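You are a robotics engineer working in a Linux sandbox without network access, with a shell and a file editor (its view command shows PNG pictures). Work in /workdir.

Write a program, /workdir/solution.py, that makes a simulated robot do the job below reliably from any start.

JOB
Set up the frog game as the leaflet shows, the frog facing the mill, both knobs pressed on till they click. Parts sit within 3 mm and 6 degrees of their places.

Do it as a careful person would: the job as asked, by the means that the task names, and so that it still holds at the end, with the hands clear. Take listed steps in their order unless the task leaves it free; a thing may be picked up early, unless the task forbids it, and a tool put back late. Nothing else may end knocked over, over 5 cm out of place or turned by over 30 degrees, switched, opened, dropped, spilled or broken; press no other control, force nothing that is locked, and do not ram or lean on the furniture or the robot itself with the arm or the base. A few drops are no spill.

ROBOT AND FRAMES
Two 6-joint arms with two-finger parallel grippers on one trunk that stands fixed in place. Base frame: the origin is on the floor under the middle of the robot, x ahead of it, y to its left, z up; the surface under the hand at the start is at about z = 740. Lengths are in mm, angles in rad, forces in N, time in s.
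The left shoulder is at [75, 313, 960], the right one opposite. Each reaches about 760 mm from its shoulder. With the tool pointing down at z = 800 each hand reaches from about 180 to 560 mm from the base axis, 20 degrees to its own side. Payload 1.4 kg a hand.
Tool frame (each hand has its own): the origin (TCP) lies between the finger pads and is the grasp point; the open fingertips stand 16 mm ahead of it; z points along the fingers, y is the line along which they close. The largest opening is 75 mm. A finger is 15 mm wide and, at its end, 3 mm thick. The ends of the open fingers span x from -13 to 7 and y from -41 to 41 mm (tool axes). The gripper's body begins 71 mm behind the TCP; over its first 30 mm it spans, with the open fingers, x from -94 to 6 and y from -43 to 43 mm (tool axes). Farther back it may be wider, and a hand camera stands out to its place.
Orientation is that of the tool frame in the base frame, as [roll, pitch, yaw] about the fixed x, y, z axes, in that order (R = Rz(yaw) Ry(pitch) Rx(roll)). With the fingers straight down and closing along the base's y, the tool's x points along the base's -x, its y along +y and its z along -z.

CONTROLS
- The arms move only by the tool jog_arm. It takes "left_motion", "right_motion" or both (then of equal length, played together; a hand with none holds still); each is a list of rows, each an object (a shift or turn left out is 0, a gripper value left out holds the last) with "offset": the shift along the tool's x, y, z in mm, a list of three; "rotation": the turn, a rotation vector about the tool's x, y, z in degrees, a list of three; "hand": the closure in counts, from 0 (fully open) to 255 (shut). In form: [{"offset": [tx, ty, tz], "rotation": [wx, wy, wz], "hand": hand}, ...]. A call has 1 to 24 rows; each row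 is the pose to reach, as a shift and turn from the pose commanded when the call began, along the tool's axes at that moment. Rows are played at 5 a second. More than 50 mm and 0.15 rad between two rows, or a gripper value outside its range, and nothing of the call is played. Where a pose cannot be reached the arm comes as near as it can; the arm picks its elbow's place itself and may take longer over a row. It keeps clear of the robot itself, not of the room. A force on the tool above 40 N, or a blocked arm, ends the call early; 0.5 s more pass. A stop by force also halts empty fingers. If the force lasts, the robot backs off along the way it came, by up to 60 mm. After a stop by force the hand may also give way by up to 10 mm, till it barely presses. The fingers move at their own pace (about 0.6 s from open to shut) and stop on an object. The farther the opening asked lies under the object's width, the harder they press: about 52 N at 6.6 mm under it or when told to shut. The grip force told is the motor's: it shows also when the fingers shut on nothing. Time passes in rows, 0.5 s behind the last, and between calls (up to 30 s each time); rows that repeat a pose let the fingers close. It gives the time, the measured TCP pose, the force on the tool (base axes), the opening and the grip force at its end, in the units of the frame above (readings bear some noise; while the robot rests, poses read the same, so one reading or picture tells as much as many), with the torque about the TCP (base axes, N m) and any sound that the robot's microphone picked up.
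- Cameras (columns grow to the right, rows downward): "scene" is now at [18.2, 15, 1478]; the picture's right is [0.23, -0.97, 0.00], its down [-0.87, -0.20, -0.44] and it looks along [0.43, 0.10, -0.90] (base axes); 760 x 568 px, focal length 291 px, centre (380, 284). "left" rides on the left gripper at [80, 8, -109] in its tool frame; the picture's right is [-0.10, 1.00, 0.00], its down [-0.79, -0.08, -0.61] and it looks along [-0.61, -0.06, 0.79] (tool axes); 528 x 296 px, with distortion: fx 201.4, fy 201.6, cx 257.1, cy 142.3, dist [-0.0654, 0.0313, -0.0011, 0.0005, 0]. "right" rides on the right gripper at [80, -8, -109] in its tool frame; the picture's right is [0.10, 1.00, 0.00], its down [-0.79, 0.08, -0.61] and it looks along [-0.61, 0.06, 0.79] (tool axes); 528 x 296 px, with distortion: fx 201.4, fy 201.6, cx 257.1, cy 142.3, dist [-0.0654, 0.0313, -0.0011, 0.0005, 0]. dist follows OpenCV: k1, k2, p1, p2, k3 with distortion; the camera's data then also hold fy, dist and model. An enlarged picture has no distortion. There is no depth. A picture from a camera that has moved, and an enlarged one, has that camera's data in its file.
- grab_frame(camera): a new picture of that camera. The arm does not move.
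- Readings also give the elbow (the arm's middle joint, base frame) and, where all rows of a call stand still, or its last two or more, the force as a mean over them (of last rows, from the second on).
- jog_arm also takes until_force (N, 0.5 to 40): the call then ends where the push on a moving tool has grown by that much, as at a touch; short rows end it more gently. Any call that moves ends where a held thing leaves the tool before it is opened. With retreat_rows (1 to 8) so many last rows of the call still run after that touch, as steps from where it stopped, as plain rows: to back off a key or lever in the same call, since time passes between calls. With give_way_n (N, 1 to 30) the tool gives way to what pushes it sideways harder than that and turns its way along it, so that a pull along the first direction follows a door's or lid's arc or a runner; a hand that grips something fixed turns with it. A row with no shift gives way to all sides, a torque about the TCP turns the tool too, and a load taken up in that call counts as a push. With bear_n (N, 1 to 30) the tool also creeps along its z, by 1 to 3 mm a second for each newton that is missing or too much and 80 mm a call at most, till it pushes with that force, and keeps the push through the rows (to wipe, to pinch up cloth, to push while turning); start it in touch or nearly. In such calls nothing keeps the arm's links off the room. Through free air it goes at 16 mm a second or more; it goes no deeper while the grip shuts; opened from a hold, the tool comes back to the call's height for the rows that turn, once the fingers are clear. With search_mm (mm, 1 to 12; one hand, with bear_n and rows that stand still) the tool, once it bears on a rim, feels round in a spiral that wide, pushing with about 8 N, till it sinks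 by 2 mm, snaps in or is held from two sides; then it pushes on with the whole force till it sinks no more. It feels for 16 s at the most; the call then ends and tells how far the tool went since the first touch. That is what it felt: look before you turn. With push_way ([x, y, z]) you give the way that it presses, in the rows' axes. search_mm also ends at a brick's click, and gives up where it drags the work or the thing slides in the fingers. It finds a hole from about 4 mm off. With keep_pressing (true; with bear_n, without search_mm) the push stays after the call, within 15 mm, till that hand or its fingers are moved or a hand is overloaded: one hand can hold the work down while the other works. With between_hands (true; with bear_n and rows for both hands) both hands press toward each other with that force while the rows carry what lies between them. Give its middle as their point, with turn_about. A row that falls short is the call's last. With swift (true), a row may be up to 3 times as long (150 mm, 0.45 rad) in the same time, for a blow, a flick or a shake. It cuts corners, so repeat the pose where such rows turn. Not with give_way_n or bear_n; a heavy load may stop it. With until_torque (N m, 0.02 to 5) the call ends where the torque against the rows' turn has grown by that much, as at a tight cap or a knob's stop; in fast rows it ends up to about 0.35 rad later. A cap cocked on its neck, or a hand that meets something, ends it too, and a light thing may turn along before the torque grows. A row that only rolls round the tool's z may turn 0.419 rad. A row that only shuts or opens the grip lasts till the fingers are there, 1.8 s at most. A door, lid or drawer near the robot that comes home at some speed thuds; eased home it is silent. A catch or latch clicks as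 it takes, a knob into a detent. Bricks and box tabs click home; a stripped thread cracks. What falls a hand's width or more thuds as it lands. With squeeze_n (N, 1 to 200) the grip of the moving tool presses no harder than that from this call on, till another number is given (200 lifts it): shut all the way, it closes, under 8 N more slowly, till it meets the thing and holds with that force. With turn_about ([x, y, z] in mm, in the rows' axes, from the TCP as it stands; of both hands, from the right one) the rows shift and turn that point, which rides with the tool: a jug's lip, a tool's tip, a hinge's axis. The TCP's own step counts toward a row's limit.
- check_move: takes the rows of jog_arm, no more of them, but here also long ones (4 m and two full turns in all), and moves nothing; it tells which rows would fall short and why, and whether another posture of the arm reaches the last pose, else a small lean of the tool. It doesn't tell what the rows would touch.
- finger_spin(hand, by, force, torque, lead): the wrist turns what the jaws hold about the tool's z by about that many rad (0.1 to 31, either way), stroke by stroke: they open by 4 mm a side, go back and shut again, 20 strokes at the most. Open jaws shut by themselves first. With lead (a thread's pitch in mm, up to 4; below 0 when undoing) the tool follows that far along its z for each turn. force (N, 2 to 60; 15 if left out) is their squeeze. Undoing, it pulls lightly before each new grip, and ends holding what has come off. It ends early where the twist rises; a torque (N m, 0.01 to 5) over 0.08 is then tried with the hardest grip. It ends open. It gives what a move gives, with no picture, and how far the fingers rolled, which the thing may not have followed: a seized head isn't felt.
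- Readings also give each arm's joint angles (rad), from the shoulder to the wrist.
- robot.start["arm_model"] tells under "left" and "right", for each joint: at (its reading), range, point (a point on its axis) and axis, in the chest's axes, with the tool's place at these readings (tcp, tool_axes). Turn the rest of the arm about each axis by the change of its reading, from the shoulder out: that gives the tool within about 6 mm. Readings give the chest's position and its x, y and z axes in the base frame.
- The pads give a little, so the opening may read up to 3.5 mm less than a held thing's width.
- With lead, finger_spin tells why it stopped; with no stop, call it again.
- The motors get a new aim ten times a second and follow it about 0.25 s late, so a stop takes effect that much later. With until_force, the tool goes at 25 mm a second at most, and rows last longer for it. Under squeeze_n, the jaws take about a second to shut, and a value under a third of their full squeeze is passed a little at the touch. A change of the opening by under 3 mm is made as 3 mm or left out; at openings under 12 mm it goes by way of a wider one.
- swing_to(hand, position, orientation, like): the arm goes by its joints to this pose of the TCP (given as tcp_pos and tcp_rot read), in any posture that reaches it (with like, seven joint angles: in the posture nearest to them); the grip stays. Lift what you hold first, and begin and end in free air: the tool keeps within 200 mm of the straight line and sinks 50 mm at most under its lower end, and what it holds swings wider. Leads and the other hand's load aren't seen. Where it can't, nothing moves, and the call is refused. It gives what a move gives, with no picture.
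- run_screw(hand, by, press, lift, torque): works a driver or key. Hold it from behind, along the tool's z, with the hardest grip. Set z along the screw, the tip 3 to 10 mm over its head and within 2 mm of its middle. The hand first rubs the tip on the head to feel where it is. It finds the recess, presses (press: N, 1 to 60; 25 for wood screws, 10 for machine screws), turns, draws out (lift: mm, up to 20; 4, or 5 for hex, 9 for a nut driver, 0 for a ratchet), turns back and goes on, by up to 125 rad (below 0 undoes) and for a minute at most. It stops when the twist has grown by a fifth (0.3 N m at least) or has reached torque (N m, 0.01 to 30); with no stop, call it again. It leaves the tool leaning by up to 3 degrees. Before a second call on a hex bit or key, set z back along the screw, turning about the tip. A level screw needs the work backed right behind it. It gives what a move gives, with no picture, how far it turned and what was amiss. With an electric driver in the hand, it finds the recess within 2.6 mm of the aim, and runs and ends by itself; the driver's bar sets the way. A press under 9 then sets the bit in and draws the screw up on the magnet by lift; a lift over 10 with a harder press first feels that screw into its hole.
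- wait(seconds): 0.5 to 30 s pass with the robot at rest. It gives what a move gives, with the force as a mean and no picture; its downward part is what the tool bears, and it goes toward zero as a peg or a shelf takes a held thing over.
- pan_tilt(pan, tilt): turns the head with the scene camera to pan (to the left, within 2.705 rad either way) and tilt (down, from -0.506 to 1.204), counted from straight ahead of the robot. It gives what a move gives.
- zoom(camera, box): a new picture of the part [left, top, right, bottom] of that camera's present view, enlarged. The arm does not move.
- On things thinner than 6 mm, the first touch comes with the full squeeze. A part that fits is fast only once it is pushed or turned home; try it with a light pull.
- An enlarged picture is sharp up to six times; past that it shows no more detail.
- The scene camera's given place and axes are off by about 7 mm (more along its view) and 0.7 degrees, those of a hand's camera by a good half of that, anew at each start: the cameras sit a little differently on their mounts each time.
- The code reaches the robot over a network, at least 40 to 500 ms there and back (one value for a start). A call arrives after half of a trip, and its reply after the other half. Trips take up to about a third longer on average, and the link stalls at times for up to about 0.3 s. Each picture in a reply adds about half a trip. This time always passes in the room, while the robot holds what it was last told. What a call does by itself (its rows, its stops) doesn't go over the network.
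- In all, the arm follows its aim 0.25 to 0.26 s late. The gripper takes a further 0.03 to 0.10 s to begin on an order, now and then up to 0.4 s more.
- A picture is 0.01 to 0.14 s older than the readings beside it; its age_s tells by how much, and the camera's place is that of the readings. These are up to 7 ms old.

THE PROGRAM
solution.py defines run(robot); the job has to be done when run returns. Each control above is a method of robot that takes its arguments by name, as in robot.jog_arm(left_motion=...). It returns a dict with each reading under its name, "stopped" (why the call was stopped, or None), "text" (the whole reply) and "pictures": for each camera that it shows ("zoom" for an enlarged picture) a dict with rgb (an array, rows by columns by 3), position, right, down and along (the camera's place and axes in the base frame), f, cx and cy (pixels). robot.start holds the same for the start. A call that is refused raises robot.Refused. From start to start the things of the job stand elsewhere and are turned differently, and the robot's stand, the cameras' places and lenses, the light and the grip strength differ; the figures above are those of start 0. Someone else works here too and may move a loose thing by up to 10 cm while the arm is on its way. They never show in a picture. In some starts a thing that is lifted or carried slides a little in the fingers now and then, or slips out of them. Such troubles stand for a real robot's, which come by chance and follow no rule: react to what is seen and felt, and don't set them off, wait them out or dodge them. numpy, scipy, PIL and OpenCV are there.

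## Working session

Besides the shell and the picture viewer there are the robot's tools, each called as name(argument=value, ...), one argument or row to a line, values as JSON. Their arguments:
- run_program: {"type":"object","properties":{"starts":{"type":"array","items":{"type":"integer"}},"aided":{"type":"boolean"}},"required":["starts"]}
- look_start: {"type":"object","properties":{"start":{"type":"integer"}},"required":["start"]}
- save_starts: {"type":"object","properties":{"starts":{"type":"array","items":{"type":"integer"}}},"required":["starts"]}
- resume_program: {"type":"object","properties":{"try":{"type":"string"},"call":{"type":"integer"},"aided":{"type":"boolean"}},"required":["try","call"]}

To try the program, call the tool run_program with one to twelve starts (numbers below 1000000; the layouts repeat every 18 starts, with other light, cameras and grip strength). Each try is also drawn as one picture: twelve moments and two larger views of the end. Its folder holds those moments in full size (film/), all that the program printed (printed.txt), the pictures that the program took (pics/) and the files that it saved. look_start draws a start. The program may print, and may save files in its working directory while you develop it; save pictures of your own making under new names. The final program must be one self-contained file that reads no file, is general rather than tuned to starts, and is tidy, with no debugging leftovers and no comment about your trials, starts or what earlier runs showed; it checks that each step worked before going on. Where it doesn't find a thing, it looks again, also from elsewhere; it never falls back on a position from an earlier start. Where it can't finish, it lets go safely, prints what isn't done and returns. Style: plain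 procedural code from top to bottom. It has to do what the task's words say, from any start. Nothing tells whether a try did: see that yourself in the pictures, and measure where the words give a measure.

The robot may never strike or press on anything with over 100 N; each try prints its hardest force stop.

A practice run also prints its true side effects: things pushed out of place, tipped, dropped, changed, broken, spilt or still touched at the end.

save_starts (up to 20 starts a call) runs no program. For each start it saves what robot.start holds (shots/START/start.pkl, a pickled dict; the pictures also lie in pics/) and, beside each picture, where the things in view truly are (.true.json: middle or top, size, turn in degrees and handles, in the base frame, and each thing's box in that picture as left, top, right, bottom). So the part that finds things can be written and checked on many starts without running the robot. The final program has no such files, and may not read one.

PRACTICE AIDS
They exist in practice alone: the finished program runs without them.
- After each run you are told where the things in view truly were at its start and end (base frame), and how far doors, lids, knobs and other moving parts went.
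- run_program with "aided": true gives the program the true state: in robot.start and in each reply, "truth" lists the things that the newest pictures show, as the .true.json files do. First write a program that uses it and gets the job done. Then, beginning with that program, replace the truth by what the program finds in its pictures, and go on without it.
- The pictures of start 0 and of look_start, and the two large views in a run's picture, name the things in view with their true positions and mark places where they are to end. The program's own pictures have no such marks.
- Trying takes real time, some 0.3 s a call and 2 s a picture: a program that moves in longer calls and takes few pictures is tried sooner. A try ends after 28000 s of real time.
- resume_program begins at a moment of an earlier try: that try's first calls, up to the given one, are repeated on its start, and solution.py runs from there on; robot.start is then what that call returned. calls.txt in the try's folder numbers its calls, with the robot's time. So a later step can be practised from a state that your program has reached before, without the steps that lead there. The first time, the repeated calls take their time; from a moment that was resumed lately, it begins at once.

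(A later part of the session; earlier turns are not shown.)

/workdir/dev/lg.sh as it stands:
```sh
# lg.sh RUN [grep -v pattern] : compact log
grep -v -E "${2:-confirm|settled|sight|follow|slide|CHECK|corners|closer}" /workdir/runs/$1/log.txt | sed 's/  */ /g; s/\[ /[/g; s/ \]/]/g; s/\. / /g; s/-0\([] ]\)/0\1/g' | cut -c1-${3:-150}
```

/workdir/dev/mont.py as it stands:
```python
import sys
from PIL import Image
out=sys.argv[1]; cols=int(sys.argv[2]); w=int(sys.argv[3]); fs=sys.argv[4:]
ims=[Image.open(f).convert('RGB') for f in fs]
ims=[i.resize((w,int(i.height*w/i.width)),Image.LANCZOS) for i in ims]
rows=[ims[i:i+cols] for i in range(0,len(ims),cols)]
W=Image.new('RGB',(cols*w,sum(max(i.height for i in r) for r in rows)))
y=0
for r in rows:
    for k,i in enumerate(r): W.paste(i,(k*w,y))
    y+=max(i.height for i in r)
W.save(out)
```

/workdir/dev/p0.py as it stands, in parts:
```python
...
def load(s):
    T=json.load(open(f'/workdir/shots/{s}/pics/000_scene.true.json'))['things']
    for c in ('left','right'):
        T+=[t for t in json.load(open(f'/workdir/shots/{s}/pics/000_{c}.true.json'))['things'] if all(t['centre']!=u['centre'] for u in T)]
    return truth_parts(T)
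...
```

run_program(
  starts=[3,5,0,12,7,16],
  aided=true,
)

```text
start 3: the program ran to its end; ended at 1044 s after 926 calls; force stops 0; side effects: none; picture: runs/015_start3/film.png
truly, at the start (base frame, mm): tall post middle [766.0, 260.0, 794.0], turned -87.0 degrees; short post middle [494.0, 357.0, 769.0], turned -112.0 degrees; tall post middle [565.0, 352.0, 794.0], turned -70.0 degrees; short post middle [306.0, 268.0, 769.0], turned -114.0 degrees; back panel middle [540.0, 310.0, 792.0], turned 0.0 degrees; side panel middle [540.0, 260.0, 784.0], turned 0.0 degrees; side panel middle [540.0, 210.0, 784.0], turned 0.0 degrees; cast frog middle [636.0, -280.0, 773.0], turned -99.0 degrees; mill frame middle [503.0, -255.0, 763.0], turned -129.0 degrees; paddle wheel middle [326.0, -151.0, 753.0], turned -58.0 degrees; bridge middle [613.0, -382.0, 767.0], turned -116.0 degrees; bridge middle [516.0, -346.0, 767.0], turned -117.0 degrees; post knob middle [398.0, -359.0, 754.0], turned -114.0 degrees; post knob middle [310.0, -398.0, 754.0], turned -98.0 degrees
truly, at the end (base frame, mm): tall post middle [651.0, -156.0, 812.0], turned -179.0 degrees; short post middle [445.0, 126.0, 787.0], turned -180.0 degrees; tall post middle [649.0, 128.0, 812.0], turned -180.0 degrees; short post middle [447.0, -157.0, 787.0], turned -180.0 degrees; back panel middle [650.0, -14.0, 821.0], turned -90.0 degrees; side panel middle [546.0, 127.0, 813.0], turned 1.0 degrees; side panel middle [548.0, -157.0, 813.0], turned 0.0 degrees; cast frog middle [588.0, -15.0, 798.0], turned -90.0 degrees; mill frame middle [490.0, -15.0, 788.0], turned -90.0 degrees; paddle wheel middle [490.0, -17.0, 799.0], turned 91.0 degrees; bridge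 middle [509.0, -101.0, 792.0], turned -90.0 degrees; bridge middle [508.0, 71.0, 792.0], turned -90.0 degrees; post knob middle [649.0, 128.0, 871.0], turned -52.0 degrees; post knob middle [651.0, -156.0, 871.0], turned -69.0 degrees

start 5: the program ran to its end; ended at 989 s after 812 calls; force stops 0; side effects: none; picture: runs/015_start5/film.png
truly, at the start (base frame, mm): tall post middle [681.0, 415.0, 794.0], turned -108.0 degrees; short post middle [497.0, 376.0, 769.0], turned -115.0 degrees; tall post middle [678.0, 361.0, 794.0], turned -113.0 degrees; short post middle [330.0, 342.0, 769.0], turned -121.0 degrees; back panel middle [540.0, 310.0, 792.0], turned 0.0 degrees; side panel middle [540.0, 260.0, 784.0], turned 0.0 degrees; side panel middle [540.0, 210.0, 784.0], turned 0.0 degrees; cast frog middle [673.0, -249.0, 773.0], turned -85.0 degrees; mill frame middle [562.0, -241.0, 763.0], turned -83.0 degrees; paddle wheel middle [453.0, -271.0, 753.0], turned -57.0 degrees; bridge middle [597.0, -348.0, 767.0], turned -103.0 degrees; bridge middle [503.0, -427.0, 767.0], turned -116.0 degrees; post knob middle [460.0, -348.0, 754.0], turned -98.0 degrees; post knob middle [332.0, -378.0, 754.0], turned -57.0 degrees
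truly, at the end (base frame, mm): tall post middle [651.0, 127.0, 812.0], turned -90.0 degrees; short post middle [447.0, 126.0, 787.0], turned 90.0 degrees; tall post middle [653.0, -157.0, 812.0], turned -180.0 degrees; short post middle [449.0, -158.0, 787.0], turned -180.0 degrees; back panel middle [652.0, -15.0, 821.0], turned -90.0 degrees; side panel middle [548.0, 127.0, 813.0], turned 0.0 degrees; side panel middle [550.0, -157.0, 813.0], turned 0.0 degrees; cast frog middle [590.0, -15.0, 798.0], turned -90.0 degrees; mill frame middle [492.0, -16.0, 788.0], turned -90.0 degrees; paddle wheel middle [492.0, -16.0, 799.0], turned 90.0 degrees; bridge middle [510.0, 70.0, 792.0], turned -90.0 degrees; bridge middle [511.0, -101.0, 792.0], turned -90.0 degrees; post knob middle [651.0, 127.0, 871.0], turned -39.0 degrees; post knob middle [653.0, -157.0, 871.0], turned -35.0 degrees

start 0: the program ran to its end; ended at 722 s after 523 calls; force stops 1, the hardest at 66 N; side effects: frog short2 is still touched; picture: runs/015_start0/film.png
truly, at the start (base frame, mm): tall post middle [511.0, 350.0, 794.0], turned -93.0 degrees; short post middle [396.0, 269.0, 769.0], turned -63.0 degrees; tall post middle [574.0, 432.0, 794.0], turned -84.0 degrees; short post middle [378.0, 405.0, 769.0], turned -110.0 degrees; back panel middle [540.0, 310.0, 792.0], turned 0.0 degrees; side panel middle [540.0, 260.0, 784.0], turned 0.0 degrees; side panel middle [540.0, 210.0, 784.0], turned 0.0 degrees; cast frog middle [655.0, -268.0, 773.0], turned -99.0 degrees; mill frame middle [560.0, -236.0, 763.0], turned -128.0 degrees; paddle wheel middle [446.0, -243.0, 753.0], turned -56.0 degrees; bridge middle [603.0, -369.0, 767.0], turned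 -104.0 degrees; bridge middle [496.0, -341.0, 767.0], turned -119.0 degrees; post knob middle [375.0, -271.0, 754.0], turned -117.0 degrees; post knob middle [387.0, -341.0, 754.0], turned -69.0 degrees
truly, at the end (base frame, mm): tall post middle [475.0, -155.0, 812.0], turned -180.0 degrees; short post middle [271.0, -155.0, 787.0], turned -180.0 degrees; tall post middle [474.0, 130.0, 812.0], turned -90.0 degrees; short post middle [271.0, 129.0, 787.0], turned 180.0 degrees; back panel middle [540.0, 310.0, 792.0], turned 0.0 degrees; side panel middle [540.0, 260.0, 784.0], turned 0.0 degrees; side panel middle [540.0, 210.0, 784.0], turned 0.0 degrees; cast frog middle [412.0, -13.0, 798.0], turned -90.0 degrees; mill frame middle [315.0, -13.0, 788.0], turned -90.0 degrees; paddle wheel middle [314.0, -12.0, 799.0], turned 90.0 degrees; bridge middle [333.0, -99.0, 792.0], turned -90.0 degrees; bridge middle [332.0, 73.0, 792.0], turned -90.0 degrees; post knob middle [375.0, -271.0, 754.0], turned -117.0 degrees; post knob middle [387.0, -341.0, 754.0], turned -69.0 degrees; game board middle [372.0, -13.0, 757.0], turned -90.0 degrees

start 12: the program ran to its end; ended at 832 s after 493 calls; force stops 0; side effects: none; picture: runs/015_start12/film.png
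truly, at the start (base frame, mm): tall post middle [628.0, 446.0, 794.0], turned -104.0 degrees; short post middle [420.0, 349.0, 769.0], turned -116.0 degrees; tall post middle [564.0, 380.0, 794.0], turned -89.0 degrees; short post middle [349.0, 270.0, 769.0], turned -53.0 degrees; back panel middle [540.0, 310.0, 792.0], turned 0.0 degrees; side panel middle [540.0, 260.0, 784.0], turned 0.0 degrees; side panel middle [540.0, 210.0, 784.0], turned 0.0 degrees; cast frog middle [765.0, -166.0, 773.0], turned -108.0 degrees; mill frame middle [629.0, -290.0, 763.0], turned -105.0 degrees; paddle wheel middle [428.0, -250.0, 753.0], turned -78.0 degrees; bridge middle [737.0, -260.0, 767.0], turned -118.0 degrees; bridge middle [508.0, -284.0, 767.0], turned -120.0 degrees; post knob middle [474.0, -363.0, 754.0], turned -67.0 degrees; post knob middle [326.0, -284.0, 754.0], turned -101.0 degrees
truly, at the end (base frame, mm): tall post middle [470.0, 133.0, 812.0], turned -87.0 degrees; short post middle [420.0, 349.0, 769.0], turned -116.0 degrees; tall post middle [484.0, -151.0, 812.0], turned -177.0 degrees; short post middle [320.0, 186.0, 752.0], turned -107.0 degrees; back panel middle [540.0, 310.0, 792.0], turned 0.0 degrees; side panel middle [540.0, 260.0, 784.0], turned 0.0 degrees; side panel middle [540.0, 210.0, 784.0], turned 0.0 degrees; cast frog middle [415.0, -12.0, 798.0], turned -87.0 degrees; mill frame middle [317.0, -17.0, 788.0], turned -87.0 degrees; paddle wheel middle [317.0, -17.0, 799.0], turned 93.0 degrees; bridge middle [339.0, -102.0, 792.0], turned -87.0 degrees; bridge middle [332.0, 70.0, 792.0], turned -87.0 degrees; post knob middle [474.0, -363.0, 754.0], turned -67.0 degrees; game board middle [376.0, -14.0, 757.0], turned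 -87.0 degrees

start 7: the program ran to its end; ended at 1308 s after 1068 calls; force stops 0; side effects: none; picture: runs/015_start7/film.png
truly, at the start (base frame, mm): tall post middle [575.0, 448.0, 794.0], turned -112.0 degrees; short post middle [362.0, 332.0, 769.0], turned -85.0 degrees; tall post middle [542.0, 367.0, 794.0], turned -107.0 degrees; short post middle [418.0, 430.0, 769.0], turned -94.0 degrees; back panel middle [540.0, 310.0, 792.0], turned 0.0 degrees; side panel middle [540.0, 260.0, 784.0], turned 0.0 degrees; side panel middle [540.0, 210.0, 784.0], turned 0.0 degrees; cast frog middle [613.0, -287.0, 773.0], turned -73.0 degrees; mill frame middle [478.0, -280.0, 763.0], turned -95.0 degrees; paddle wheel middle [361.0, -227.0, 753.0], turned -69.0 degrees; bridge middle [736.0, -356.0, 767.0], turned -111.0 degrees; bridge middle [580.0, -399.0, 767.0], turned -98.0 degrees; post knob middle [411.0, -304.0, 754.0], turned -63.0 degrees; post knob middle [488.0, -353.0, 754.0], turned -81.0 degrees
truly, at the end (base frame, mm): tall post middle [554.0, 125.0, 812.0], turned -90.0 degrees; short post middle [348.0, -157.0, 787.0], turned 180.0 degrees; tall post middle [552.0, -159.0, 812.0], turned 179.0 degrees; short post middle [350.0, 126.0, 787.0], turned 180.0 degrees; back panel middle [553.0, -17.0, 821.0], turned -90.0 degrees; side panel middle [451.0, 126.0, 813.0], turned 0.0 degrees; side panel middle [449.0, -158.0, 813.0], turned -1.0 degrees; cast frog middle [491.0, -17.0, 798.0], turned -90.0 degrees; mill frame middle [394.0, -16.0, 788.0], turned -91.0 degrees; paddle wheel middle [394.0, -17.0, 799.0], turned 89.0 degrees; bridge middle [411.0, -102.0, 792.0], turned -90.0 degrees; bridge middle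 [412.0, 70.0, 792.0], turned -90.0 degrees; post knob middle [554.0, 125.0, 871.0], turned 7.0 degrees; post knob middle [552.0, -159.0, 871.0], turned -16.0 degrees

start 16: the program ran to its end; ended at 497 s after 382 calls; force stops 0; side effects: frog bridge1 is still touched; picture: runs/015_start16/film.png
truly, at the start (base frame, mm): tall post middle [636.0, 432.0, 794.0], turned -94.0 degrees; short post middle [360.0, 370.0, 769.0], turned -112.0 degrees; tall post middle [537.0, 401.0, 794.0], turned -77.0 degrees; short post middle [503.0, 462.0, 769.0], turned -108.0 degrees; back panel middle [540.0, 310.0, 792.0], turned 0.0 degrees; side panel middle [540.0, 260.0, 784.0], turned 0.0 degrees; side panel middle [540.0, 210.0, 784.0], turned 0.0 degrees; cast frog middle [630.0, -250.0, 773.0], turned -68.0 degrees; mill frame middle [508.0, -248.0, 763.0], turned -112.0 degrees; paddle wheel middle [417.0, -262.0, 753.0], turned -75.0 degrees; bridge middle [763.0, -292.0, 767.0], turned -90.0 degrees; bridge middle [544.0, -360.0, 767.0], turned -73.0 degrees; post knob middle [364.0, -369.0, 754.0], turned -96.0 degrees; post knob middle [546.0, -441.0, 754.0], turned -109.0 degrees
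truly, at the end (base frame, mm): tall post middle [636.0, 432.0, 794.0], turned -94.0 degrees; short post middle [360.0, 370.0, 769.0], turned -112.0 degrees; tall post middle [537.0, 401.0, 794.0], turned -77.0 degrees; short post middle [503.0, 462.0, 769.0], turned -108.0 degrees; back panel middle [540.0, 310.0, 792.0], turned 0.0 degrees; side panel middle [540.0, 260.0, 784.0], turned 0.0 degrees; side panel middle [540.0, 210.0, 784.0], turned 0.0 degrees; cast frog middle [439.0, -21.0, 798.0], turned -93.0 degrees; mill frame middle [342.0, -17.0, 788.0], turned -93.0 degrees; paddle wheel middle [341.0, -16.0, 799.0], turned 87.0 degrees; bridge middle [264.0, -512.0, 1012.0], turned -107.0 degrees; bridge middle [364.0, 69.0, 792.0], turned 88.0 degrees; post knob middle [364.0, -369.0, 754.0], turned -96.0 degrees; post knob middle [546.0, -441.0, 754.0], turned -109.0 degrees
```

```bash
cd /workdir; for s in 3 5 7 0 12 16; do echo "== $s"; grep -E "PLAN|SETBACK|HEARD|Error|Setback|ASIDE|lost|END" runs/015_start$s/log.txt | awk '{ if ($2=="PLAN") printf "%s:%s%s/%s ", $1, substr($3,1,2), ($4=="post"||$4=="panel")?substr($5,1,1):substr($4,1,1), ($4=="post"||$4=="panel")?$6 substr($7,1,1):$5 substr($6,1,1); else printf "\n  %s\n", substr($0,1,130) }' | grep -v '^$'; echo; tail -1 runs/015_start$s/log.txt | cut -c1-100; done
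```

```text
== 3
  55 ASIDE wheel [ 380.  -510.   753.6]
111:frr/1.90T 156:mir/1.03T 195:whr/1.70T 235:whl/1.78T 279:brr/0.70T 337:brr/6.05T 383:tal/10.14T 425:tal/1.62T 465:shl/0.82T 507:shl/0.89T 549:bal/2.32T 609:sil/3.71T 671:sir/0.51T 726:sil/0.49T 794:knr/4.49T 
  824 HEARD snap
838:knr/1.61T 
  879 HEARD snap
  926 END () 1043.90

926 END () 1043.90
== 5
93:frr/3.03T 138:mir/1.12T 177:whr/1.86T 226:whr/1.75T 268:brr/5.86T 309:brr/0.87T 349:tal/7.32T 389:tal/3.38T 430:shl/0.86T 470:shl/0.83T 509:bal/2.79T 569:sil/3.81T 626:sil/0.48T 685:knr/4.97T 
  719 HEARD snap
733:knr/1.66T 
  740 SETBACK the fingers did not get the knob as planned
  747 lost knob 0.00 1.00
749:knr/1.67T 
  772 HEARD snap
  812 END () 988.40

812 END () 988.40
== 7
92:frr/1.55T 131:mir/0.94T 170:whr/2.00T 211:whl/1.77T 252:whl/1.46T 294:whl/1.04T 333:whl/0.92T 
  362 SETBACK the wheel does not go all the way down
375:whl/1.66T 418:brr/5.33T 459:brr/7.80F 485:brr/0.88T 589:tal/5.13T 630:tal/1.03T 672:shl/0.71T 715:shl/0.69T 776:bal/2.40T 842:sil/4.04T 901:sil/0.50T 958:knr/4.15T 
  989 HEARD snap
1002:knr/1.59T 
  1030 HEARD snap
      raise Setback("the %s hand slipped off the board" % hand)
  <run_path>.Setback: the right hand slipped off the board


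== 0
91:frr/2.47T 136:mir/1.29T 175:whr/1.86T 
  184 SETBACK the fingers did not get the wheel as planned
  191 lost wheel 0.00 1.00
193:whr/1.85T 236:brr/0.71T 278:brr/5.92T 317:tal/1.06F 
  320 SETBACK the tall post is no longer where it was seen
325:tal/1.07F 
  327 SETBACK the tall post is no longer where it was seen
333:tal/7.99T 373:tal/0.84T 411:shl/2.02T 470:shl/0.75T 
  508 lost short post 0.62 1.00
  508 SETBACK no short post is to be seen
  510 SETBACK no short post is to be seen
  512 SETBACK no short post is to be seen
      raise Setback("the arm stopped: %s" % reply["stopped"])
  <run_path>.Setback: the arm stopped: stopped in row 4 (left hand): the force on the tool passed its limit at 66 N (the readings ar


== 12
95:frr/10.98T 142:mir/3.20T 185:whr/2.02T 233:brr/0.63T 273:brr/11.83T 319:tal/3.14T 364:tal/1.35T 408:shl/0.71T 
  419 HEARD thud
  420 SETBACK the arm stopped: stopped in row 10 (left hand): the held thing left the tool; the commanded pose is now the measured o
430:shr/12.33T 
  434 SETBACK the right arm has no free way
439:shr/12.32T 
  441 SETBACK the right arm has no free way
445:shr/12.30T 
  447 SETBACK the right arm has no free way
451:shr/12.29T 
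  453 SETBACK the right arm has no free way
457:shr/12.28T 
  459 SETBACK the right arm has no free way
      raise Setback("the %s arm fell short" % hand)
  <run_path>.Setback: the left arm fell short


== 16
90:frr/1.92T 137:mir/0.97T 179:whr/2.00T 224:brr/0.74T 278:brr/14.26T 
  347 SETBACK the bridge sits askew in the hand
  349 SETBACK in recovery there is no place to put the bridge down
  350 SETBACK in recovery there is no place to put the bridge down
  351 SETBACK in recovery there is no place to put the bridge down
      raise Setback("the %s arm fell short" % hand)
  <run_path>.Setback: the right arm fell short
```

```bash
cd /workdir; echo "--7 wheel"; sh dev/lg.sh 015_start7 "confirm|settled|follow|slide|CHECK|corners" 140 | awk '$1>=170 && $1<=255'; echo "--7 push";  sh dev/lg.sh 015_start7 "confirm|settled|CHECK|corners" 140 | awk '$1>=1043 && $1<1100' | head -24
```

```text
--7 wheel
170 closer wheel ((0.63 150)) [0.1 -0.1 -0.1 -0.3 -0.2 -0.1] [-1.9 0.6 0.3]
170 PLAN wheel right 2.00 True 27 [0 3.5 16.6] [0 -1.4 -9.9] (49 49)
170 watch left 24 0.62 [-174 190.2 165.5] [0.6 -6.4 -7.6]
172 sight left 0.75 [-0.7 1.1 1.3 -0.7 -0.6 -0.1] [0.8 1 1.2]
175 approach wheel 0.66 [0 -0.7 -1.6 0.2 -0.3 1.4]
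182 hold wheel 6 0 ((0.65 150) (0.68 150)) [-0.5 -0.1 0.5 0.1 -0.2 -0.5] [-0.3 -1.1 -1.6]
185 sight right 0.90 [0.4 -0.7 -0.4 -0.3 -0.3 -0.2] [0.1 0.2 0.3]
187 hold wheel 6 0 ((0.50 147) (0.64 150)) [0.9 -0.2 -1.1 0.5 0.2 -0.5] [-1 0.4 -1.5]
191 hold wheel 6 0 ((0.46 138) (0.67 150)) [0.1 0 -0.4 -0.1 -0.5 0.1] [-0.7 0.2 -1.1]
191 above [0 0 0.] [-0.7 -1.4 0.4]
192 below [0.5 0.3 -0.5]
194 hold wheel 4 0 ((0.74 102) (0.68 150)) [-0.1 0.1 0.5 0.2 0.5 -0.] [-0.8 0.1 -1.6]
194 below [0.2 -0.5 -1.1]
195 sink [0.2 -1 1.1] [-0.4 0.1 -0.1] [-0.7 0.2 0.]
196 sink [-0.4 -0.7 -0.6] [-0.4 0.1 -0.] [-1.4 -1.8 2.]
199 hold wheel 6 0 ((0.67 90) (0.68 150)) [-0.6 0.1 -0.2 0.2 -0.4 0.3] [-0.9 1.3 -1.2]
199 rests [-0.9 -0.3 0.3] [-0.1 -0.1 -0.4]
205 sight left 0.76 [0.4 0.4 -0.9 -0.1 -0.2 -0.] [0.8 1 1.2]
207 closer wheel ((0.86 126) (0.54 150)) [2.1 -5.2 -3.4 -1 9.7 -2.1] [1.1 -3.7 -3.9]
211 closer wheel ((0.69 150)) [-0.1 4.7 -0.2 0.2 -0.6 1.] [1 1 -4.2]
211 PLAN wheel left 1.77 True 27 [0 3.5 16.6] [0 -1.4 -9.9] (49 49)
211 watch right 23 0.65 [-77.7 -245.8 165.5] [5.3 3.7 -7.6]
214 sight right 0.82 [0.2 -0.4 2.8 0 -0.7 0.2] [0.9 0.8 1.1]
217 approach wheel 0.59 [-1.4 -2.1 2.7 -0.1 0.2 -0.2]
224 hold wheel 6 0 ((0.76 103) (0.64 150)) [-0.3 -0.2 -1.8 -0.9 0.9 -0.3] [-0.8 -0.7 0.6]
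226 sight left 0.89 [-0.7 1.6 -1.5 0.3 -0.2 0.1] [0.1 0.2 0.3]
228 hold wheel 6 1 ((0.66 150) (0.61 150)) [0.7 0 0 0.3 0.6 -0.6] [-0.5 1.6 -0.1]
232 hold wheel 6 1 ((0.46 133) (0.61 150)) [0.2 0.1 0 -0.2 0.1 -0.1] [-0.4 1.5 -0.1]
232 above [0 0 0.] [-0.5 -0.1 0.4]
233 below [0.3 -0.2 0.6]
235 hold wheel 6 1 ((0.46 103) (0.60 150)) [0 0.2 0 0.1 -0.2 -0.] [-0.6 2 -0.8]
235 below [0.4 -0.6 0.7]
236 sink [-0.2 0.2 3.6] [-0.1 -0.1 0.2] [-0.4 0.3 0.8]
237 sink [-0.3 0 -0.2] [0 0 0.1] [0.1 -0.7 -0.2]
240 hold wheel 6 0 ((0.32 89) (0.67 150)) [-0.5 0.2 0.4 0 -1.7 0.9] [-0.1 0.7 -1.]
240 rests [-0.1 -0.9 -0.5] [-1.7 -0.2 -0.7]
246 sight right 0.82 [-0.1 -0.5 -0.5 0 -0.2 0.1] [0.8 0.8 1.]
248 closer wheel ((0.89 113) (0.53 150)) [2 2.3 -2.5 1.4 10.1 0.4] [1 3.9 -3.]
252 closer wheel ((0.70 150)) [-0.5 -3.8 0 0.2 -0.8 0.2] [0.5 0.1 -3.]
252 PLAN wheel left 1.46 True 27 [0 2.1 9.9] [0 -0.3 -10.] (49 49)
252 watch right 17 0.63 [105.4 -268.9 107.4] [2.1 7.7 -6.]
254 sight right 0.84 [0.2 0.3 0.2 0.1 0.2 0.] [0.7 0.6 0.6]
--7 push
1045 sight left 0.76 [-0.4 0.3 0.4 0.3 0.3 -0.2] [0.1 0.1 0.2]
1048 sight right 0.83 [0.1 0 -0.2 0 0.2 0.1] [0.1 0.1 0.2]
1049 follow board [374.9 -20.2 774.] -0.57 0.84
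1063 follow board [412.3 -19.9 774.] -0.74 0.88
1063 slide left 3.00 [-6.9 1 -1.1] [3.3 0.2 -1.4 -0.4 1.4 0.9]
1063 slide right 3.00 [-8 -1.1 1.9] [3.2 -2.1 12.5 0.1 1.7 -0.8]
1065 follow board [463.1 -19.7 774.] -0.83 0.88
1065 slide left 4.75 [-6.4 1.5 0.7] [2.5 0 1.9 0.2 -0.8 0.9]
1065 slide right 4.96 [-7.9 -1.2 0.5] [2.6 -1.4 15.9 -0.2 -1 -0.5]
1068 Traceback (most recent call last):
```

```bash
cd /workdir; echo "--0"; sh dev/lg.sh 015_start0 "settled|follow|slide|CHECK|corners" 140 | awk '($1>=316 && $1<=333) || ($1>=495 && $1<=511)'; cd runs/015_start0; ls | grep -E "fit_(32|50)" | tr '\n' ' '
```

```text
--0
317 closer tall post ((0.61 150)) [-0.1 0 0 0 0 0.1] [-14.2 -7.5 0.6]
317 PLAN tall post left 1.06 False 24 [-2.1 0 59.9] [0.3 0 -10.] (46 46)
320 approach tall post 0.42 [11.3 5.6 -1.4 -0.1 -1.7 3.8]
320 SETBACK the tall post is no longer where it was seen
324 confirm tall post 227.30 [498.7 355.9 740.] 175.21 ((tall 0.60) (tall 0.48))
325 closer tall post ((0.61 150)) [-0.2 -0.2 -0.1 -0.1 -0.1 0.5] [-14.5 -7.7 0.5]
325 PLAN tall post left 1.07 False 24 [-2.1 0 59.9] [0.3 0 -10.] (46 46)
327 approach tall post 0.31 [1.6 -0.1 0.6 0 0.3 -2.6]
327 SETBACK the tall post is no longer where it was seen
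331 closer bridge ((0.66 147)) [0.9 0.5 -0.2 0 -0.4 -0.2] [-0.3 0 -0.2]
332 confirm tall post 227.03 [507.7 362.9 740.2] 177.87 ((tall 0.90) (tall 0.48))
333 closer tall post ((0.90 150)) [-0.1 -0.1 0 -0.1 0.1 -0.1] [-5.2 -0.2 0.7]
333 PLAN tall post left 7.99 True 24 [-4.4 0 92.6] [8.3 0 -5.6] (36 46)
333 watch right 67 1.17 [-172.6 -3.7 118.6] [4.6 4.6 -7.6]
496 hold short post 1 0 ((0.92 131) (0.93 145)) [0 0 0 0 0.1 0.] [-1.1 -1.3 -0.1]
496 rests [0.6 0.1 -0.1] [0.1 0.1 -0.]
502 sight right 0.79 [0.6 0.2 0 -0.1 0.1 0.1] [0.4 0.4 0.4]
504 closer short post ((0.92 150) (0.46 150)) [0.7 -0.1 -0.1 0.2 -0.1 0.] [-1.1 -1.4 -0.1]
508 closer short post ((0.39 150)) [0.5 -0.2 0 0 0 0.] [-1.3 -1.5 0.]
508 lost short post 0.62 1.00
508 SETBACK no short post is to be seen
510 SETBACK no short post is to be seen
fit_320_left_tallpost.jpg fit_325_scene_tallpost.jpg fit_327_left_tallpost.jpg fit_502_right_sight.jpg fit_504_right_shortpost.jpg fit_504_scene_shortpost.jpg fit_508_scene_shortpost.jpg 
```

```bash
cd /workdir/runs; python ../dev/mont.py ../dev/m.png 3 600 015_start7/fit_207_left_wheel.jpg 015_start7/fit_207_scene_wheel.jpg 015_start7/fit_211_scene_wheel.jpg 015_start0/fit_325_scene_tallpost.jpg 015_start0/fit_320_left_tallpost.jpg 015_start0/fit_508_scene_shortpost.jpg
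```

```text
(no output)
```

View /workdir/dev/m.png

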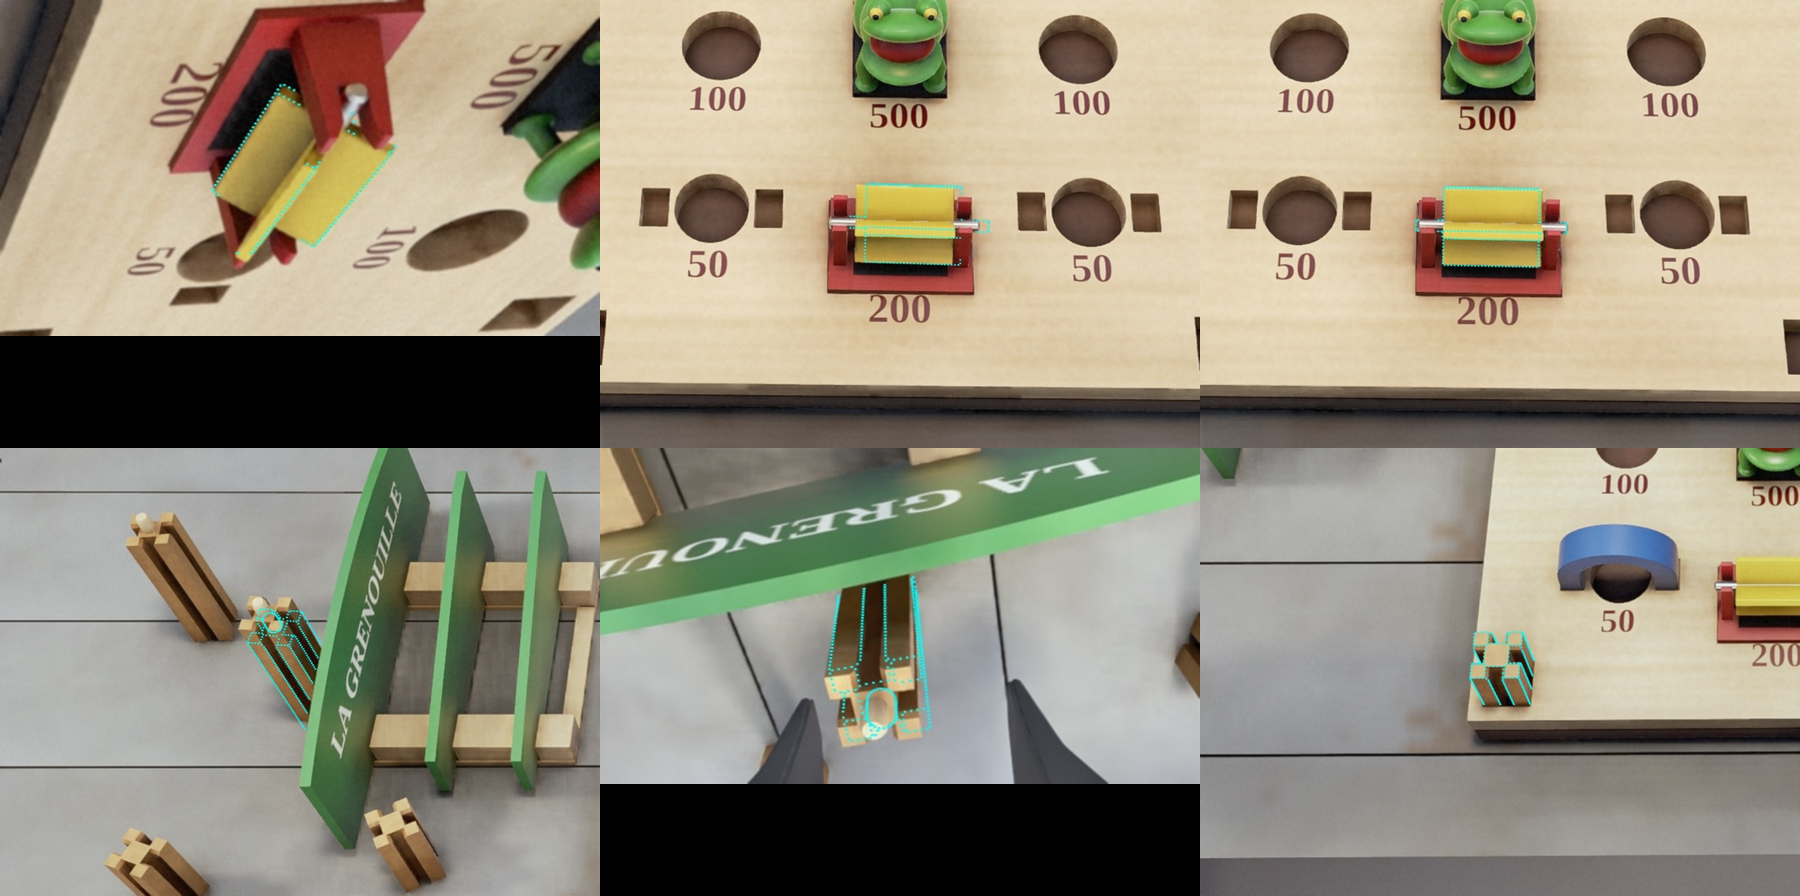

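```bash
cd /workdir; sh dev/lg.sh 015_start16 "confirm|settled|CHECK" 130 | awk '($1>=60 && $1<=88) || ($1>=278 && $1<=312)|| ($1>=338 && $1<=350)'
```

```text
60 sight right 0.93 [-0.1 0.3 0.3 -0.1 0.1 0.] [0.3 0.4 0.6]
61 follow board [547.5 -13.7 774.] 0.22 0.93
70 pinch 7.40
71 pinch 7.40
73 follow board [513.7 -14.7 774.] -0.03 0.90
73 slide left 3.00 [8 0 1.9] [-2.8 -0.7 0 -0.5 -1.5 0.1]
73 slide right 3.00 [8.6 -0.9 1.6] [-3.1 1.5 -1 0.5 -1.1 -0.2]
75 follow board [473.5 -15.3 774.] -0.16 0.86
75 slide left 5.00 [7.8 1.7 5.3] [-3.1 -0.3 -0.6 -0.4 -0.7 0.]
75 slide right 4.75 [8.2 -1.4 3.5] [-3.5 1.2 -1.4 0.4 -0.5 -0.1]
77 follow board [426.4 -15.3 774.] -0.16 0.87
77 slide left 6.31 [8.1 1 5.5] [-2.8 0.1 -0.9 -0.6 0.1 -0.2]
77 slide right 5.84 [8.6 -1 5.6] [-3.6 0.7 -1.5 0.5 0.5 -0.2]
79 follow board [401.8 -15.8 774.] -0.28 0.90
79 slide left 6.82 [8.7 -0.3 4.5] [-2.6 0.6 -1.1 -0.5 0.4 -0.1]
79 slide right 6.17 [9.2 -1 2.9] [-3.6 0.8 -1.5 0.5 0.8 -0.1]
81 follow board [374.8 -14.5 774.] 0.03 0.90
81 slide left 7.20 [7 3.1 2.7] [-2.1 0.6 -1.3 -0.6 0.5 -0.2]
81 slide right 6.24 [7 -1.1 2.7] [-3.2 0.6 -1.4 0.3 0.7 -0.1]
88 follow board [374.5 -14.6 774.] 0.07 0.94
278 closer bridge ((0.84 150)) [0.2 0 0 -0.1 -0.3 0.] [2.3 0.7 -0.1]
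278 PLAN bridge right 14.26 True 64 [-4.4 0 31.6] [8.3 0 -5.6] (75.00 75.00)
278 watch left 41 0.68 [-26.3 170.6 118.6] [-3.7 -5.3 -7.6]
280 sight left 0.78 [1 0.9 0.5 0.3 0 -0.2] [0.4 0.5 0.6]
283 approach bridge 0.71 [-1.2 -0.7 0.5 0 -0.3 0.8]
290 hold bridge 4 0 ((0.96 24) (0.73 150)) [0.5 0.6 -1.3 -0.7 0.7 0.1] [0.7 0.7 2.4]
290 corners ((10 [1 -1]) (6.17 [1 1]) (1.63 [-1 -1]) (0.79 [-1 1]))
293 sight right 0.90 [-0.1 0.4 -0.5 0.1 0 0.3] [0.2 0.1 0.1]
295 hold bridge 2 0 ((0.76 91) (0.79 150)) [-0.2 -0.8 -0.7 0.8 0.8 0.1] [0.5 -0.7 1.3]
300 hold bridge 2 0 ((0.86 73) (0.78 150)) [-0.3 0 -0.1 0.3 0.2 0.2] [0.9 0.4 2.1]
300 dip [1 -1] [-3.6 2.3 4.3]
301 dipped [-2.5 1.5 -1.2]
302 slid [3.4 -4.9 0.] [8.5 6.3 -0.6]
303 slid [2.9 0.4 0.5] [0.2 6.5 -0.8]
304 sink [1.3 0.9 9.7] [0.5 -0.3 0.3] [0.7 1.5 4.4]
305 sink [1.5 0.1 9.1] [0 -0.5 0.7] [-0.8 0 5.]
308 hold bridge 2 0 ((0.82 138) (0.80 150)) [0 -0.3 0.1 -0.5 -0.2 -0.6] [0.9 0.9 2.1]
308 rests [2.1 -0.2 12.1] [-0.3 -0.7 1.4]
310 sight right 0.86 [0.2 -1.1 -0.6 -0.1 0.1 0.2] [0.2 0.1 0.1]
312 hold bridge 1 0 ((0.88 137) (0.80 150)) [-0.2 0.1 0.3 -0.1 -0.1 -0.] [0.2 -0.3 1.4]
338 sink [2.8 -3.2 7.8] [-0.3 -0.6 -0.7] [-2.1 -0.7 7.5]
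339 sink [3.3 -2.9 7.6] [-0.3 -0.9 -0.8] [-3.4 -0.8 9.]
340 sink [4.3 -2.8 7.] [-0.4 -1.3 -0.5] [-2.2 -0.7 10.9]
343 hold bridge 2 1 ((0.90 116) (0.79 150)) [-0.4 -0.4 -0.8 -0.1 2.2 0.1] [-0.1 0.6 0.8]
343 rests [3.2 -2.3 9.8] [0 1.4 -0.4]
345 sight right 0.87 [0 -0.5 0 0 0 0.] [0.2 0.1 0.1]
347 hold bridge 2 0 ((0.85 143) (0.79 150)) [0.2 0.1 -0.1 -0.1 0.2 -0.1] [0 -0.2 1.1]
347 SETBACK the bridge sits askew in the hand
349 SETBACK in recovery there is no place to put the bridge down
350 SETBACK in recovery there is no place to put the bridge down
```

```bash
cd /workdir; cat > dev/zp.py <<'E'
import sys,glob
def zoom_pic(run,call):
    calls=[l.split() for l in open('/workdir/runs/%s/calls.txt'%run)]
    zooms=[int(c[0]) for c in calls if c[0].isdigit() and c[-1]=='zoom']
    pics=sorted(glob.glob('/workdir/runs/%s/pics/*_zoom.png'%run),key=lambda p:int(p.split('/')[-1].split('_')[0]))
    k=min(range(len(zooms)),key=lambda i:abs(zooms[i]-call)); return pics[k]
if __name__=='__main__': print(*[zoom_pic(sys.argv[1],int(c)) for c in sys.argv[2:]])
E
python dev/mont.py dev/m.png 3 600 $(python dev/zp.py 015_start7 1049 1063 1065) $(python dev/zp.py 015_start12 427) $(ls runs/015_start0/film/* | tail -2); sh dev/lg.sh 015_start7 "confirm|CHECK" 130 | awk '($1>=1049 && $1<=1063)' | tr '\n' ';'
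```

```text
1049 follow board [374.9 -20.2 774.] -0.57 0.84;1052 settled 2 0.93;1053 settled 0 0.66;1057 settled 2 1.03;1060 settled 2 1.10;1063 follow board [412.3 -19.9 774.] -0.74 0.88;1063 slide left 3.00 [-6.9 1 -1.1] [3.3 0.2 -1.4 -0.4 1.4 0.9];1063 slide right 3.00 [-8 -1.1 1.9] [3.2 -2.1 12.5 0.1 1.7 -0.8];
```

View /workdir/dev/m.png

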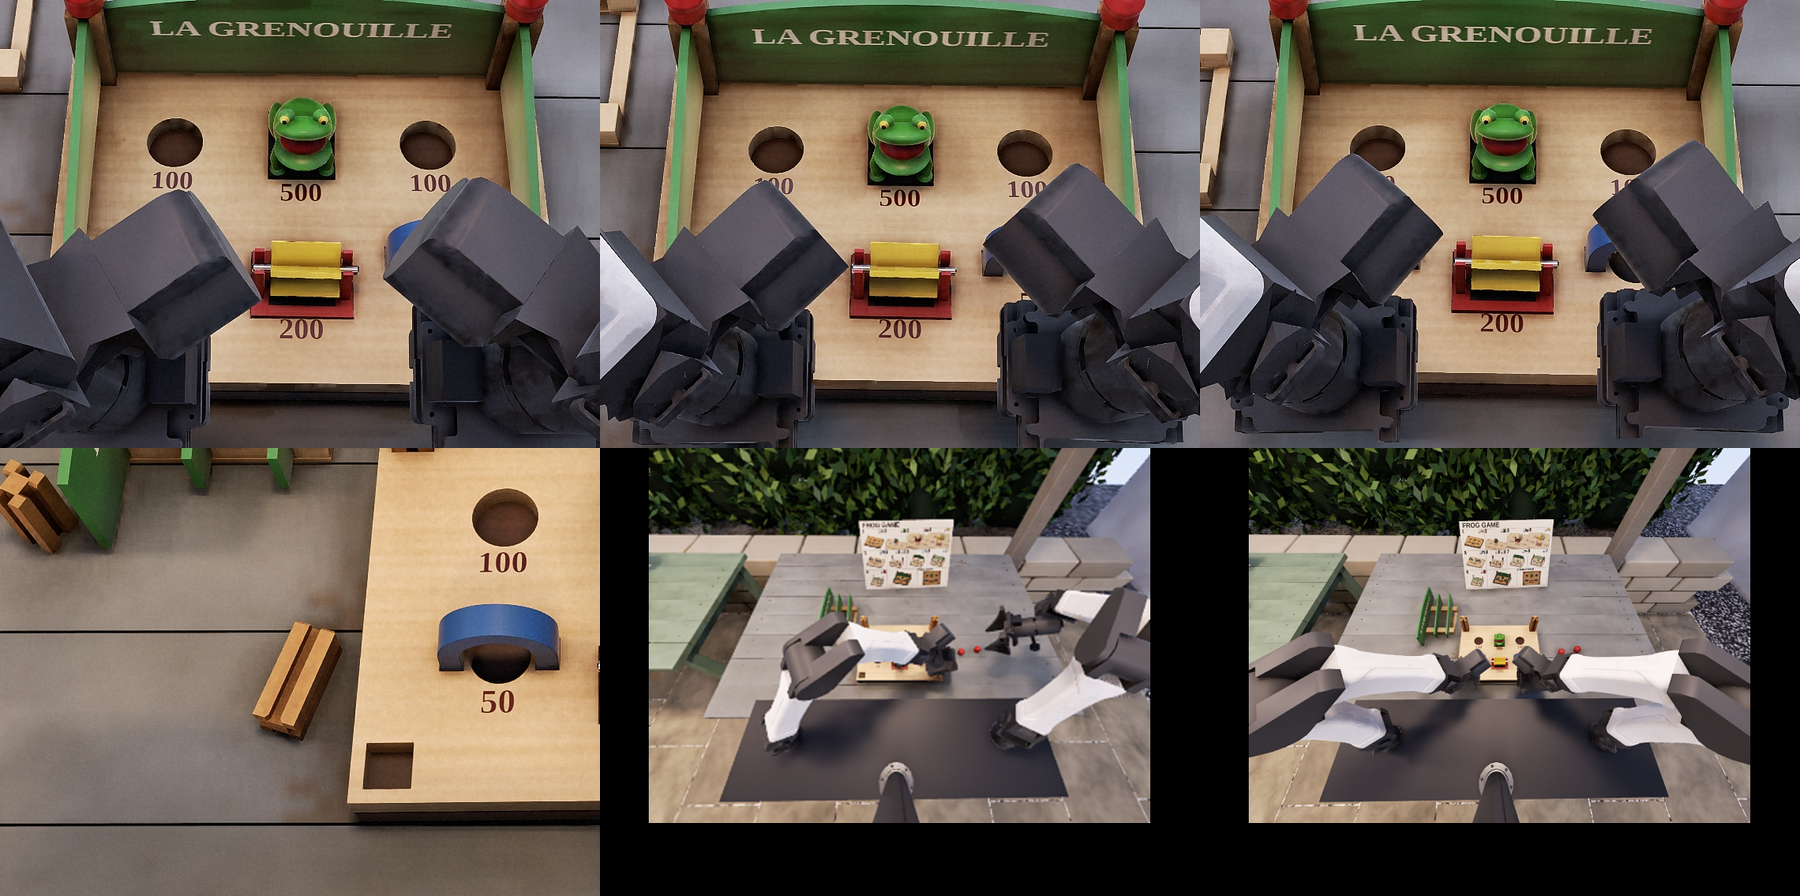

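```bash
cd /workdir; for s in 3 5; do sh dev/lg.sh 015_start$s "confirm|CHECK" 130 | tail -32 | grep -E "slide|follow" | head -14| cut -c1-90; done; for s in 3 5 7 0 12 16; do grep "settled" runs/015_start$s/log.txt | awk '{n++; s+=$3; if($3>=4)b++; m+=$4} END {print n, s/n, b/n, m/n}'; done; sh dev/lg.sh 015_start16 "confirm|settled|CHECK|sight|hold" 130 | awk '($1>=312 && $1<=338)'
```

```text
885 follow board [375.3 -19.6 774.] 0.26 0.96
890 follow board [375.2 -19.6 774.] 0.27 0.95
899 follow board [375.2 -19.6 774.] 0.27 0.83
914 follow board [408.4 -19.1 774.] 0.33 0.86
914 slide left 3.00 [-7.5 -0.2 1.5] [3.8 1.5 -2.6 0 1.4 0.6]
914 slide right 3.00 [-6.8 1.2 0.1] [2.9 -0.4 -2.4 0 1.8 -0.7]
916 follow board [455.8 -19.1 774.] 0.34 0.87
916 slide left 5.15 [-6 1.4 3.] [3 0.7 0.7 0.1 -0.8 0.8]
916 slide right 5.09 [-6.2 -1.1 -0.2] [2.6 0.1 -0.8 0 -0.5 -0.7]
918 follow board [503.6 -18.9 774.] 0.20 0.81
918 slide left 5.16 [-6.4 2.1 -0.5] [2.9 0.2 1.9 0.3 -1 1.1]
918 slide right 5.07 [-5.8 0.2 -0.2] [2.5 0.5 -1.1 -0.2 -0.6 -0.7]
920 follow board [549.2 -19.2 774.] 0.61 0.71
920 slide left 5.02 [-7.6 0.7 -0.5] [3.4 -0.4 1 0.2 -0.5 0.2]
778 follow board [375.5 -16.5 774.] -0.20 0.93
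783 follow board [375.6 -16.6 774.] -0.19 0.94
791 follow board [375.6 -16.5 774.] -0.21 0.86
800 follow board [407.3 -16.5 774.] -0.22 0.83
800 slide left 3.00 [-7.9 0.6 0.8] [3.4 0.6 -2.6 -0.2 1.8 0.7]
800 slide right 3.00 [-7.1 -0.1 0.6] [3.1 -0.6 -2.9 0.3 2.2 -0.7]
802 follow board [456.5 -16.8 774.] -0.33 0.85
802 slide left 5.23 [-6.8 1.3 1.1] [2.3 -1.3 2.2 0.1 -1.3 0.9]
802 slide right 5.29 [-7.8 -1.5 1.3] [1.8 0.5 1.3 0.3 -0.9 -0.7]
804 follow board [501 -16.7 774.] 0.07 0.80
804 slide left 4.66 [-8 1.9 2.8] [2.8 -0.1 0.8 0.3 -0.4 0.6]
804 slide right 4.89 [-7.4 -0.2 0.9] [2.2 1 0.7 0.2 -0.6 -0.9]
806 follow board [548.2 -16.7 774.] 0.31 0.68
806 slide left 4.99 [-7 1 0.1] [2.7 -0.7 1.7 0 -0.6 0.6]
82 1.18293 0.0731707 1.05317
73 0.808219 0.0821918 1.13699
96 1.14583 0.0833333 1.03823
44 0.727273 0.0454545 1.06114
39 1.53846 0.205128 1.4759
32 1.28125 0.09375 1.32313
317 dip [1 1] [-1.6 -3.1 4.2]
318 dipped [-2.7 -3 -1.1]
319 slid [4 4.6 -0.1] [-8.2 6.4 -0.5]
320 slid [2.5 3.2 -0.2] [0.4 6.6 0.4]
321 sink [3.9 3.7 8.8] [0.8 -0.7 -0.] [-0.2 0 6.9]
322 sink [3.7 3.5 8.5] [0.6 -0.8 0.5] [-0.6 2 4.]
325 rests [1.3 1.3 10.3] [-0.1 2.5 0.9]
334 dip [1 -1] [-2.6 2.9 4.4]
335 dipped [-3.1 2.2 -1.9]
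336 slid [2.6 -6.1 -1.3] [8.7 6.4 -1.1]
337 slid [0.8 -3.7 -0.5] [-0.5 6.7 -1.2]
338 sink [2.8 -3.2 7.8] [-0.3 -0.6 -0.7] [-2.1 -0.7 7.5]
```

```bash
cd /workdir; grep -h -i -o -E ".{60}(fell short|falls short|as near|not reach|out of reach|limit of).{100}" runs/00*/printed.txt runs/0*/log.txt 2>/dev/null | head -5; grep -h -i -m3 -B1 -A6 "text" runs/002*/printed.txt | head -30 | cut -c1-200; grep -l "text" runs/*/solution.py | head -3; sed -n 1049,1066p runs/015_start7/calls.txt | tr '\n' ';'; python - <<'E'
import pickle,glob
for f in glob.glob('/workdir/runs/00*/*.pkl')[:4]:
    d=pickle.load(open(f,'rb'))
    def walk(o,depth=0):
        if isinstance(o,dict):
            if 'text' in o and isinstance(o['text'],str): yield o['text']
            for v in o.values(): yield from walk(v)
        elif isinstance(o,(list,tuple)):
            for v in o: yield from walk(v)
    T=list(walk(d)); print(f,len(T))
    import re
    for t in list({re.sub(r'[-\d.]+','#',t.split('\n')[0])[:250] for t in T})[:5]: print('   ',t)
E
```

```text
runs/003_start1/solution.py
runs/004_start1/solution.py
runs/010_start0/solution.py
1049 1280.0 s zoom;1050 1281.2 s jog_arm;1051 1282.0 s jog_arm;1052 1282.8 s jog_arm;1053 1283.8 s jog_arm;1054 1285.0 s jog_arm;1055 1286.0 s jog_arm;1056 1286.9 s jog_arm;1057 1287.9 s jog_arm;1058 1288.9 s jog_arm;1059 1289.7 s jog_arm;1060 1290.5 s jog_arm;1061 1291.3 s jog_arm;1062 1294.4 s jog_arm;1063 1294.5 s zoom;1064 1297.5 s jog_arm;1065 1297.6 s zoom;1066 1300.5 s jog_arm;/workdir/runs/006_start2/data.pkl 106
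    # times; it has an f, cx and cy of its own
    taken
    time: #
/workdir/runs/009_start3/data.pkl 102
    time: #
/workdir/runs/009_start1/data.pkl 102
    time: #
/workdir/runs/008_start1/data.pkl 187
    # times; it has an f, cx and cy of its own
    time: #grep: runs/002*/printed.txt: No such file or directory
```

```bash
cd /workdir; python - <<'E'
import pickle,glob,re
seen={}
for f in glob.glob('/workdir/runs/00*/*.pkl'):
    d=pickle.load(open(f,'rb'))
    def walk(o,depth=0):
        if isinstance(o,dict):
            if 'text' in o and isinstance(o['text'],str): yield o
            for v in o.values(): yield from walk(v)
        elif isinstance(o,(list,tuple)):
            for v in o: yield from walk(v)
    for o in walk(d):
        for l in o['text'].split('\n'):
            k=re.sub(r'[-\d.]+','#',l)[:330]
            seen.setdefault(k,[0,list(o.keys())])[0]+=1
for k,v in seen.items():
    if len(k)>45: print(v[0],k)
E
grep -h -i -E "short|near|reach" runs/00[2-5]*/printed.txt runs/010*/printed.txt | cut -c1-300 | head
```

```text
316 right joints allow a turn about the tool's z of: [#, #]
290 left joints allow a turn about the tool's z of: [#, #]
[{'name': 'tall post', 'centre': [740.0, 301.0, 794.0], 'size': [24.0, 24.0, 109.0], 'yaw': -92.0, 'tilt': 0, 'foot_top_z': [740.0, 849.0]}, {'name': 'short post', 'centre': [493.0, 390.0, 769.0], 'size': [24.0, 24.0, 58.0], 'yaw': -63.0, 'tilt': 0, 'foot_top_z': [740.0, 798.0]}, {'name': 'tall post
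{'stopped': None, 'text': "right hand would fall short: row 1 (row 1: the arm can't take that pose from this posture; short by 106.0 mm and 0.0 rad; no clear posture reaches the last pose from here)", 'right hand would fall short': "row 1 (row 1: the arm can't take that pose from this posture; short
```

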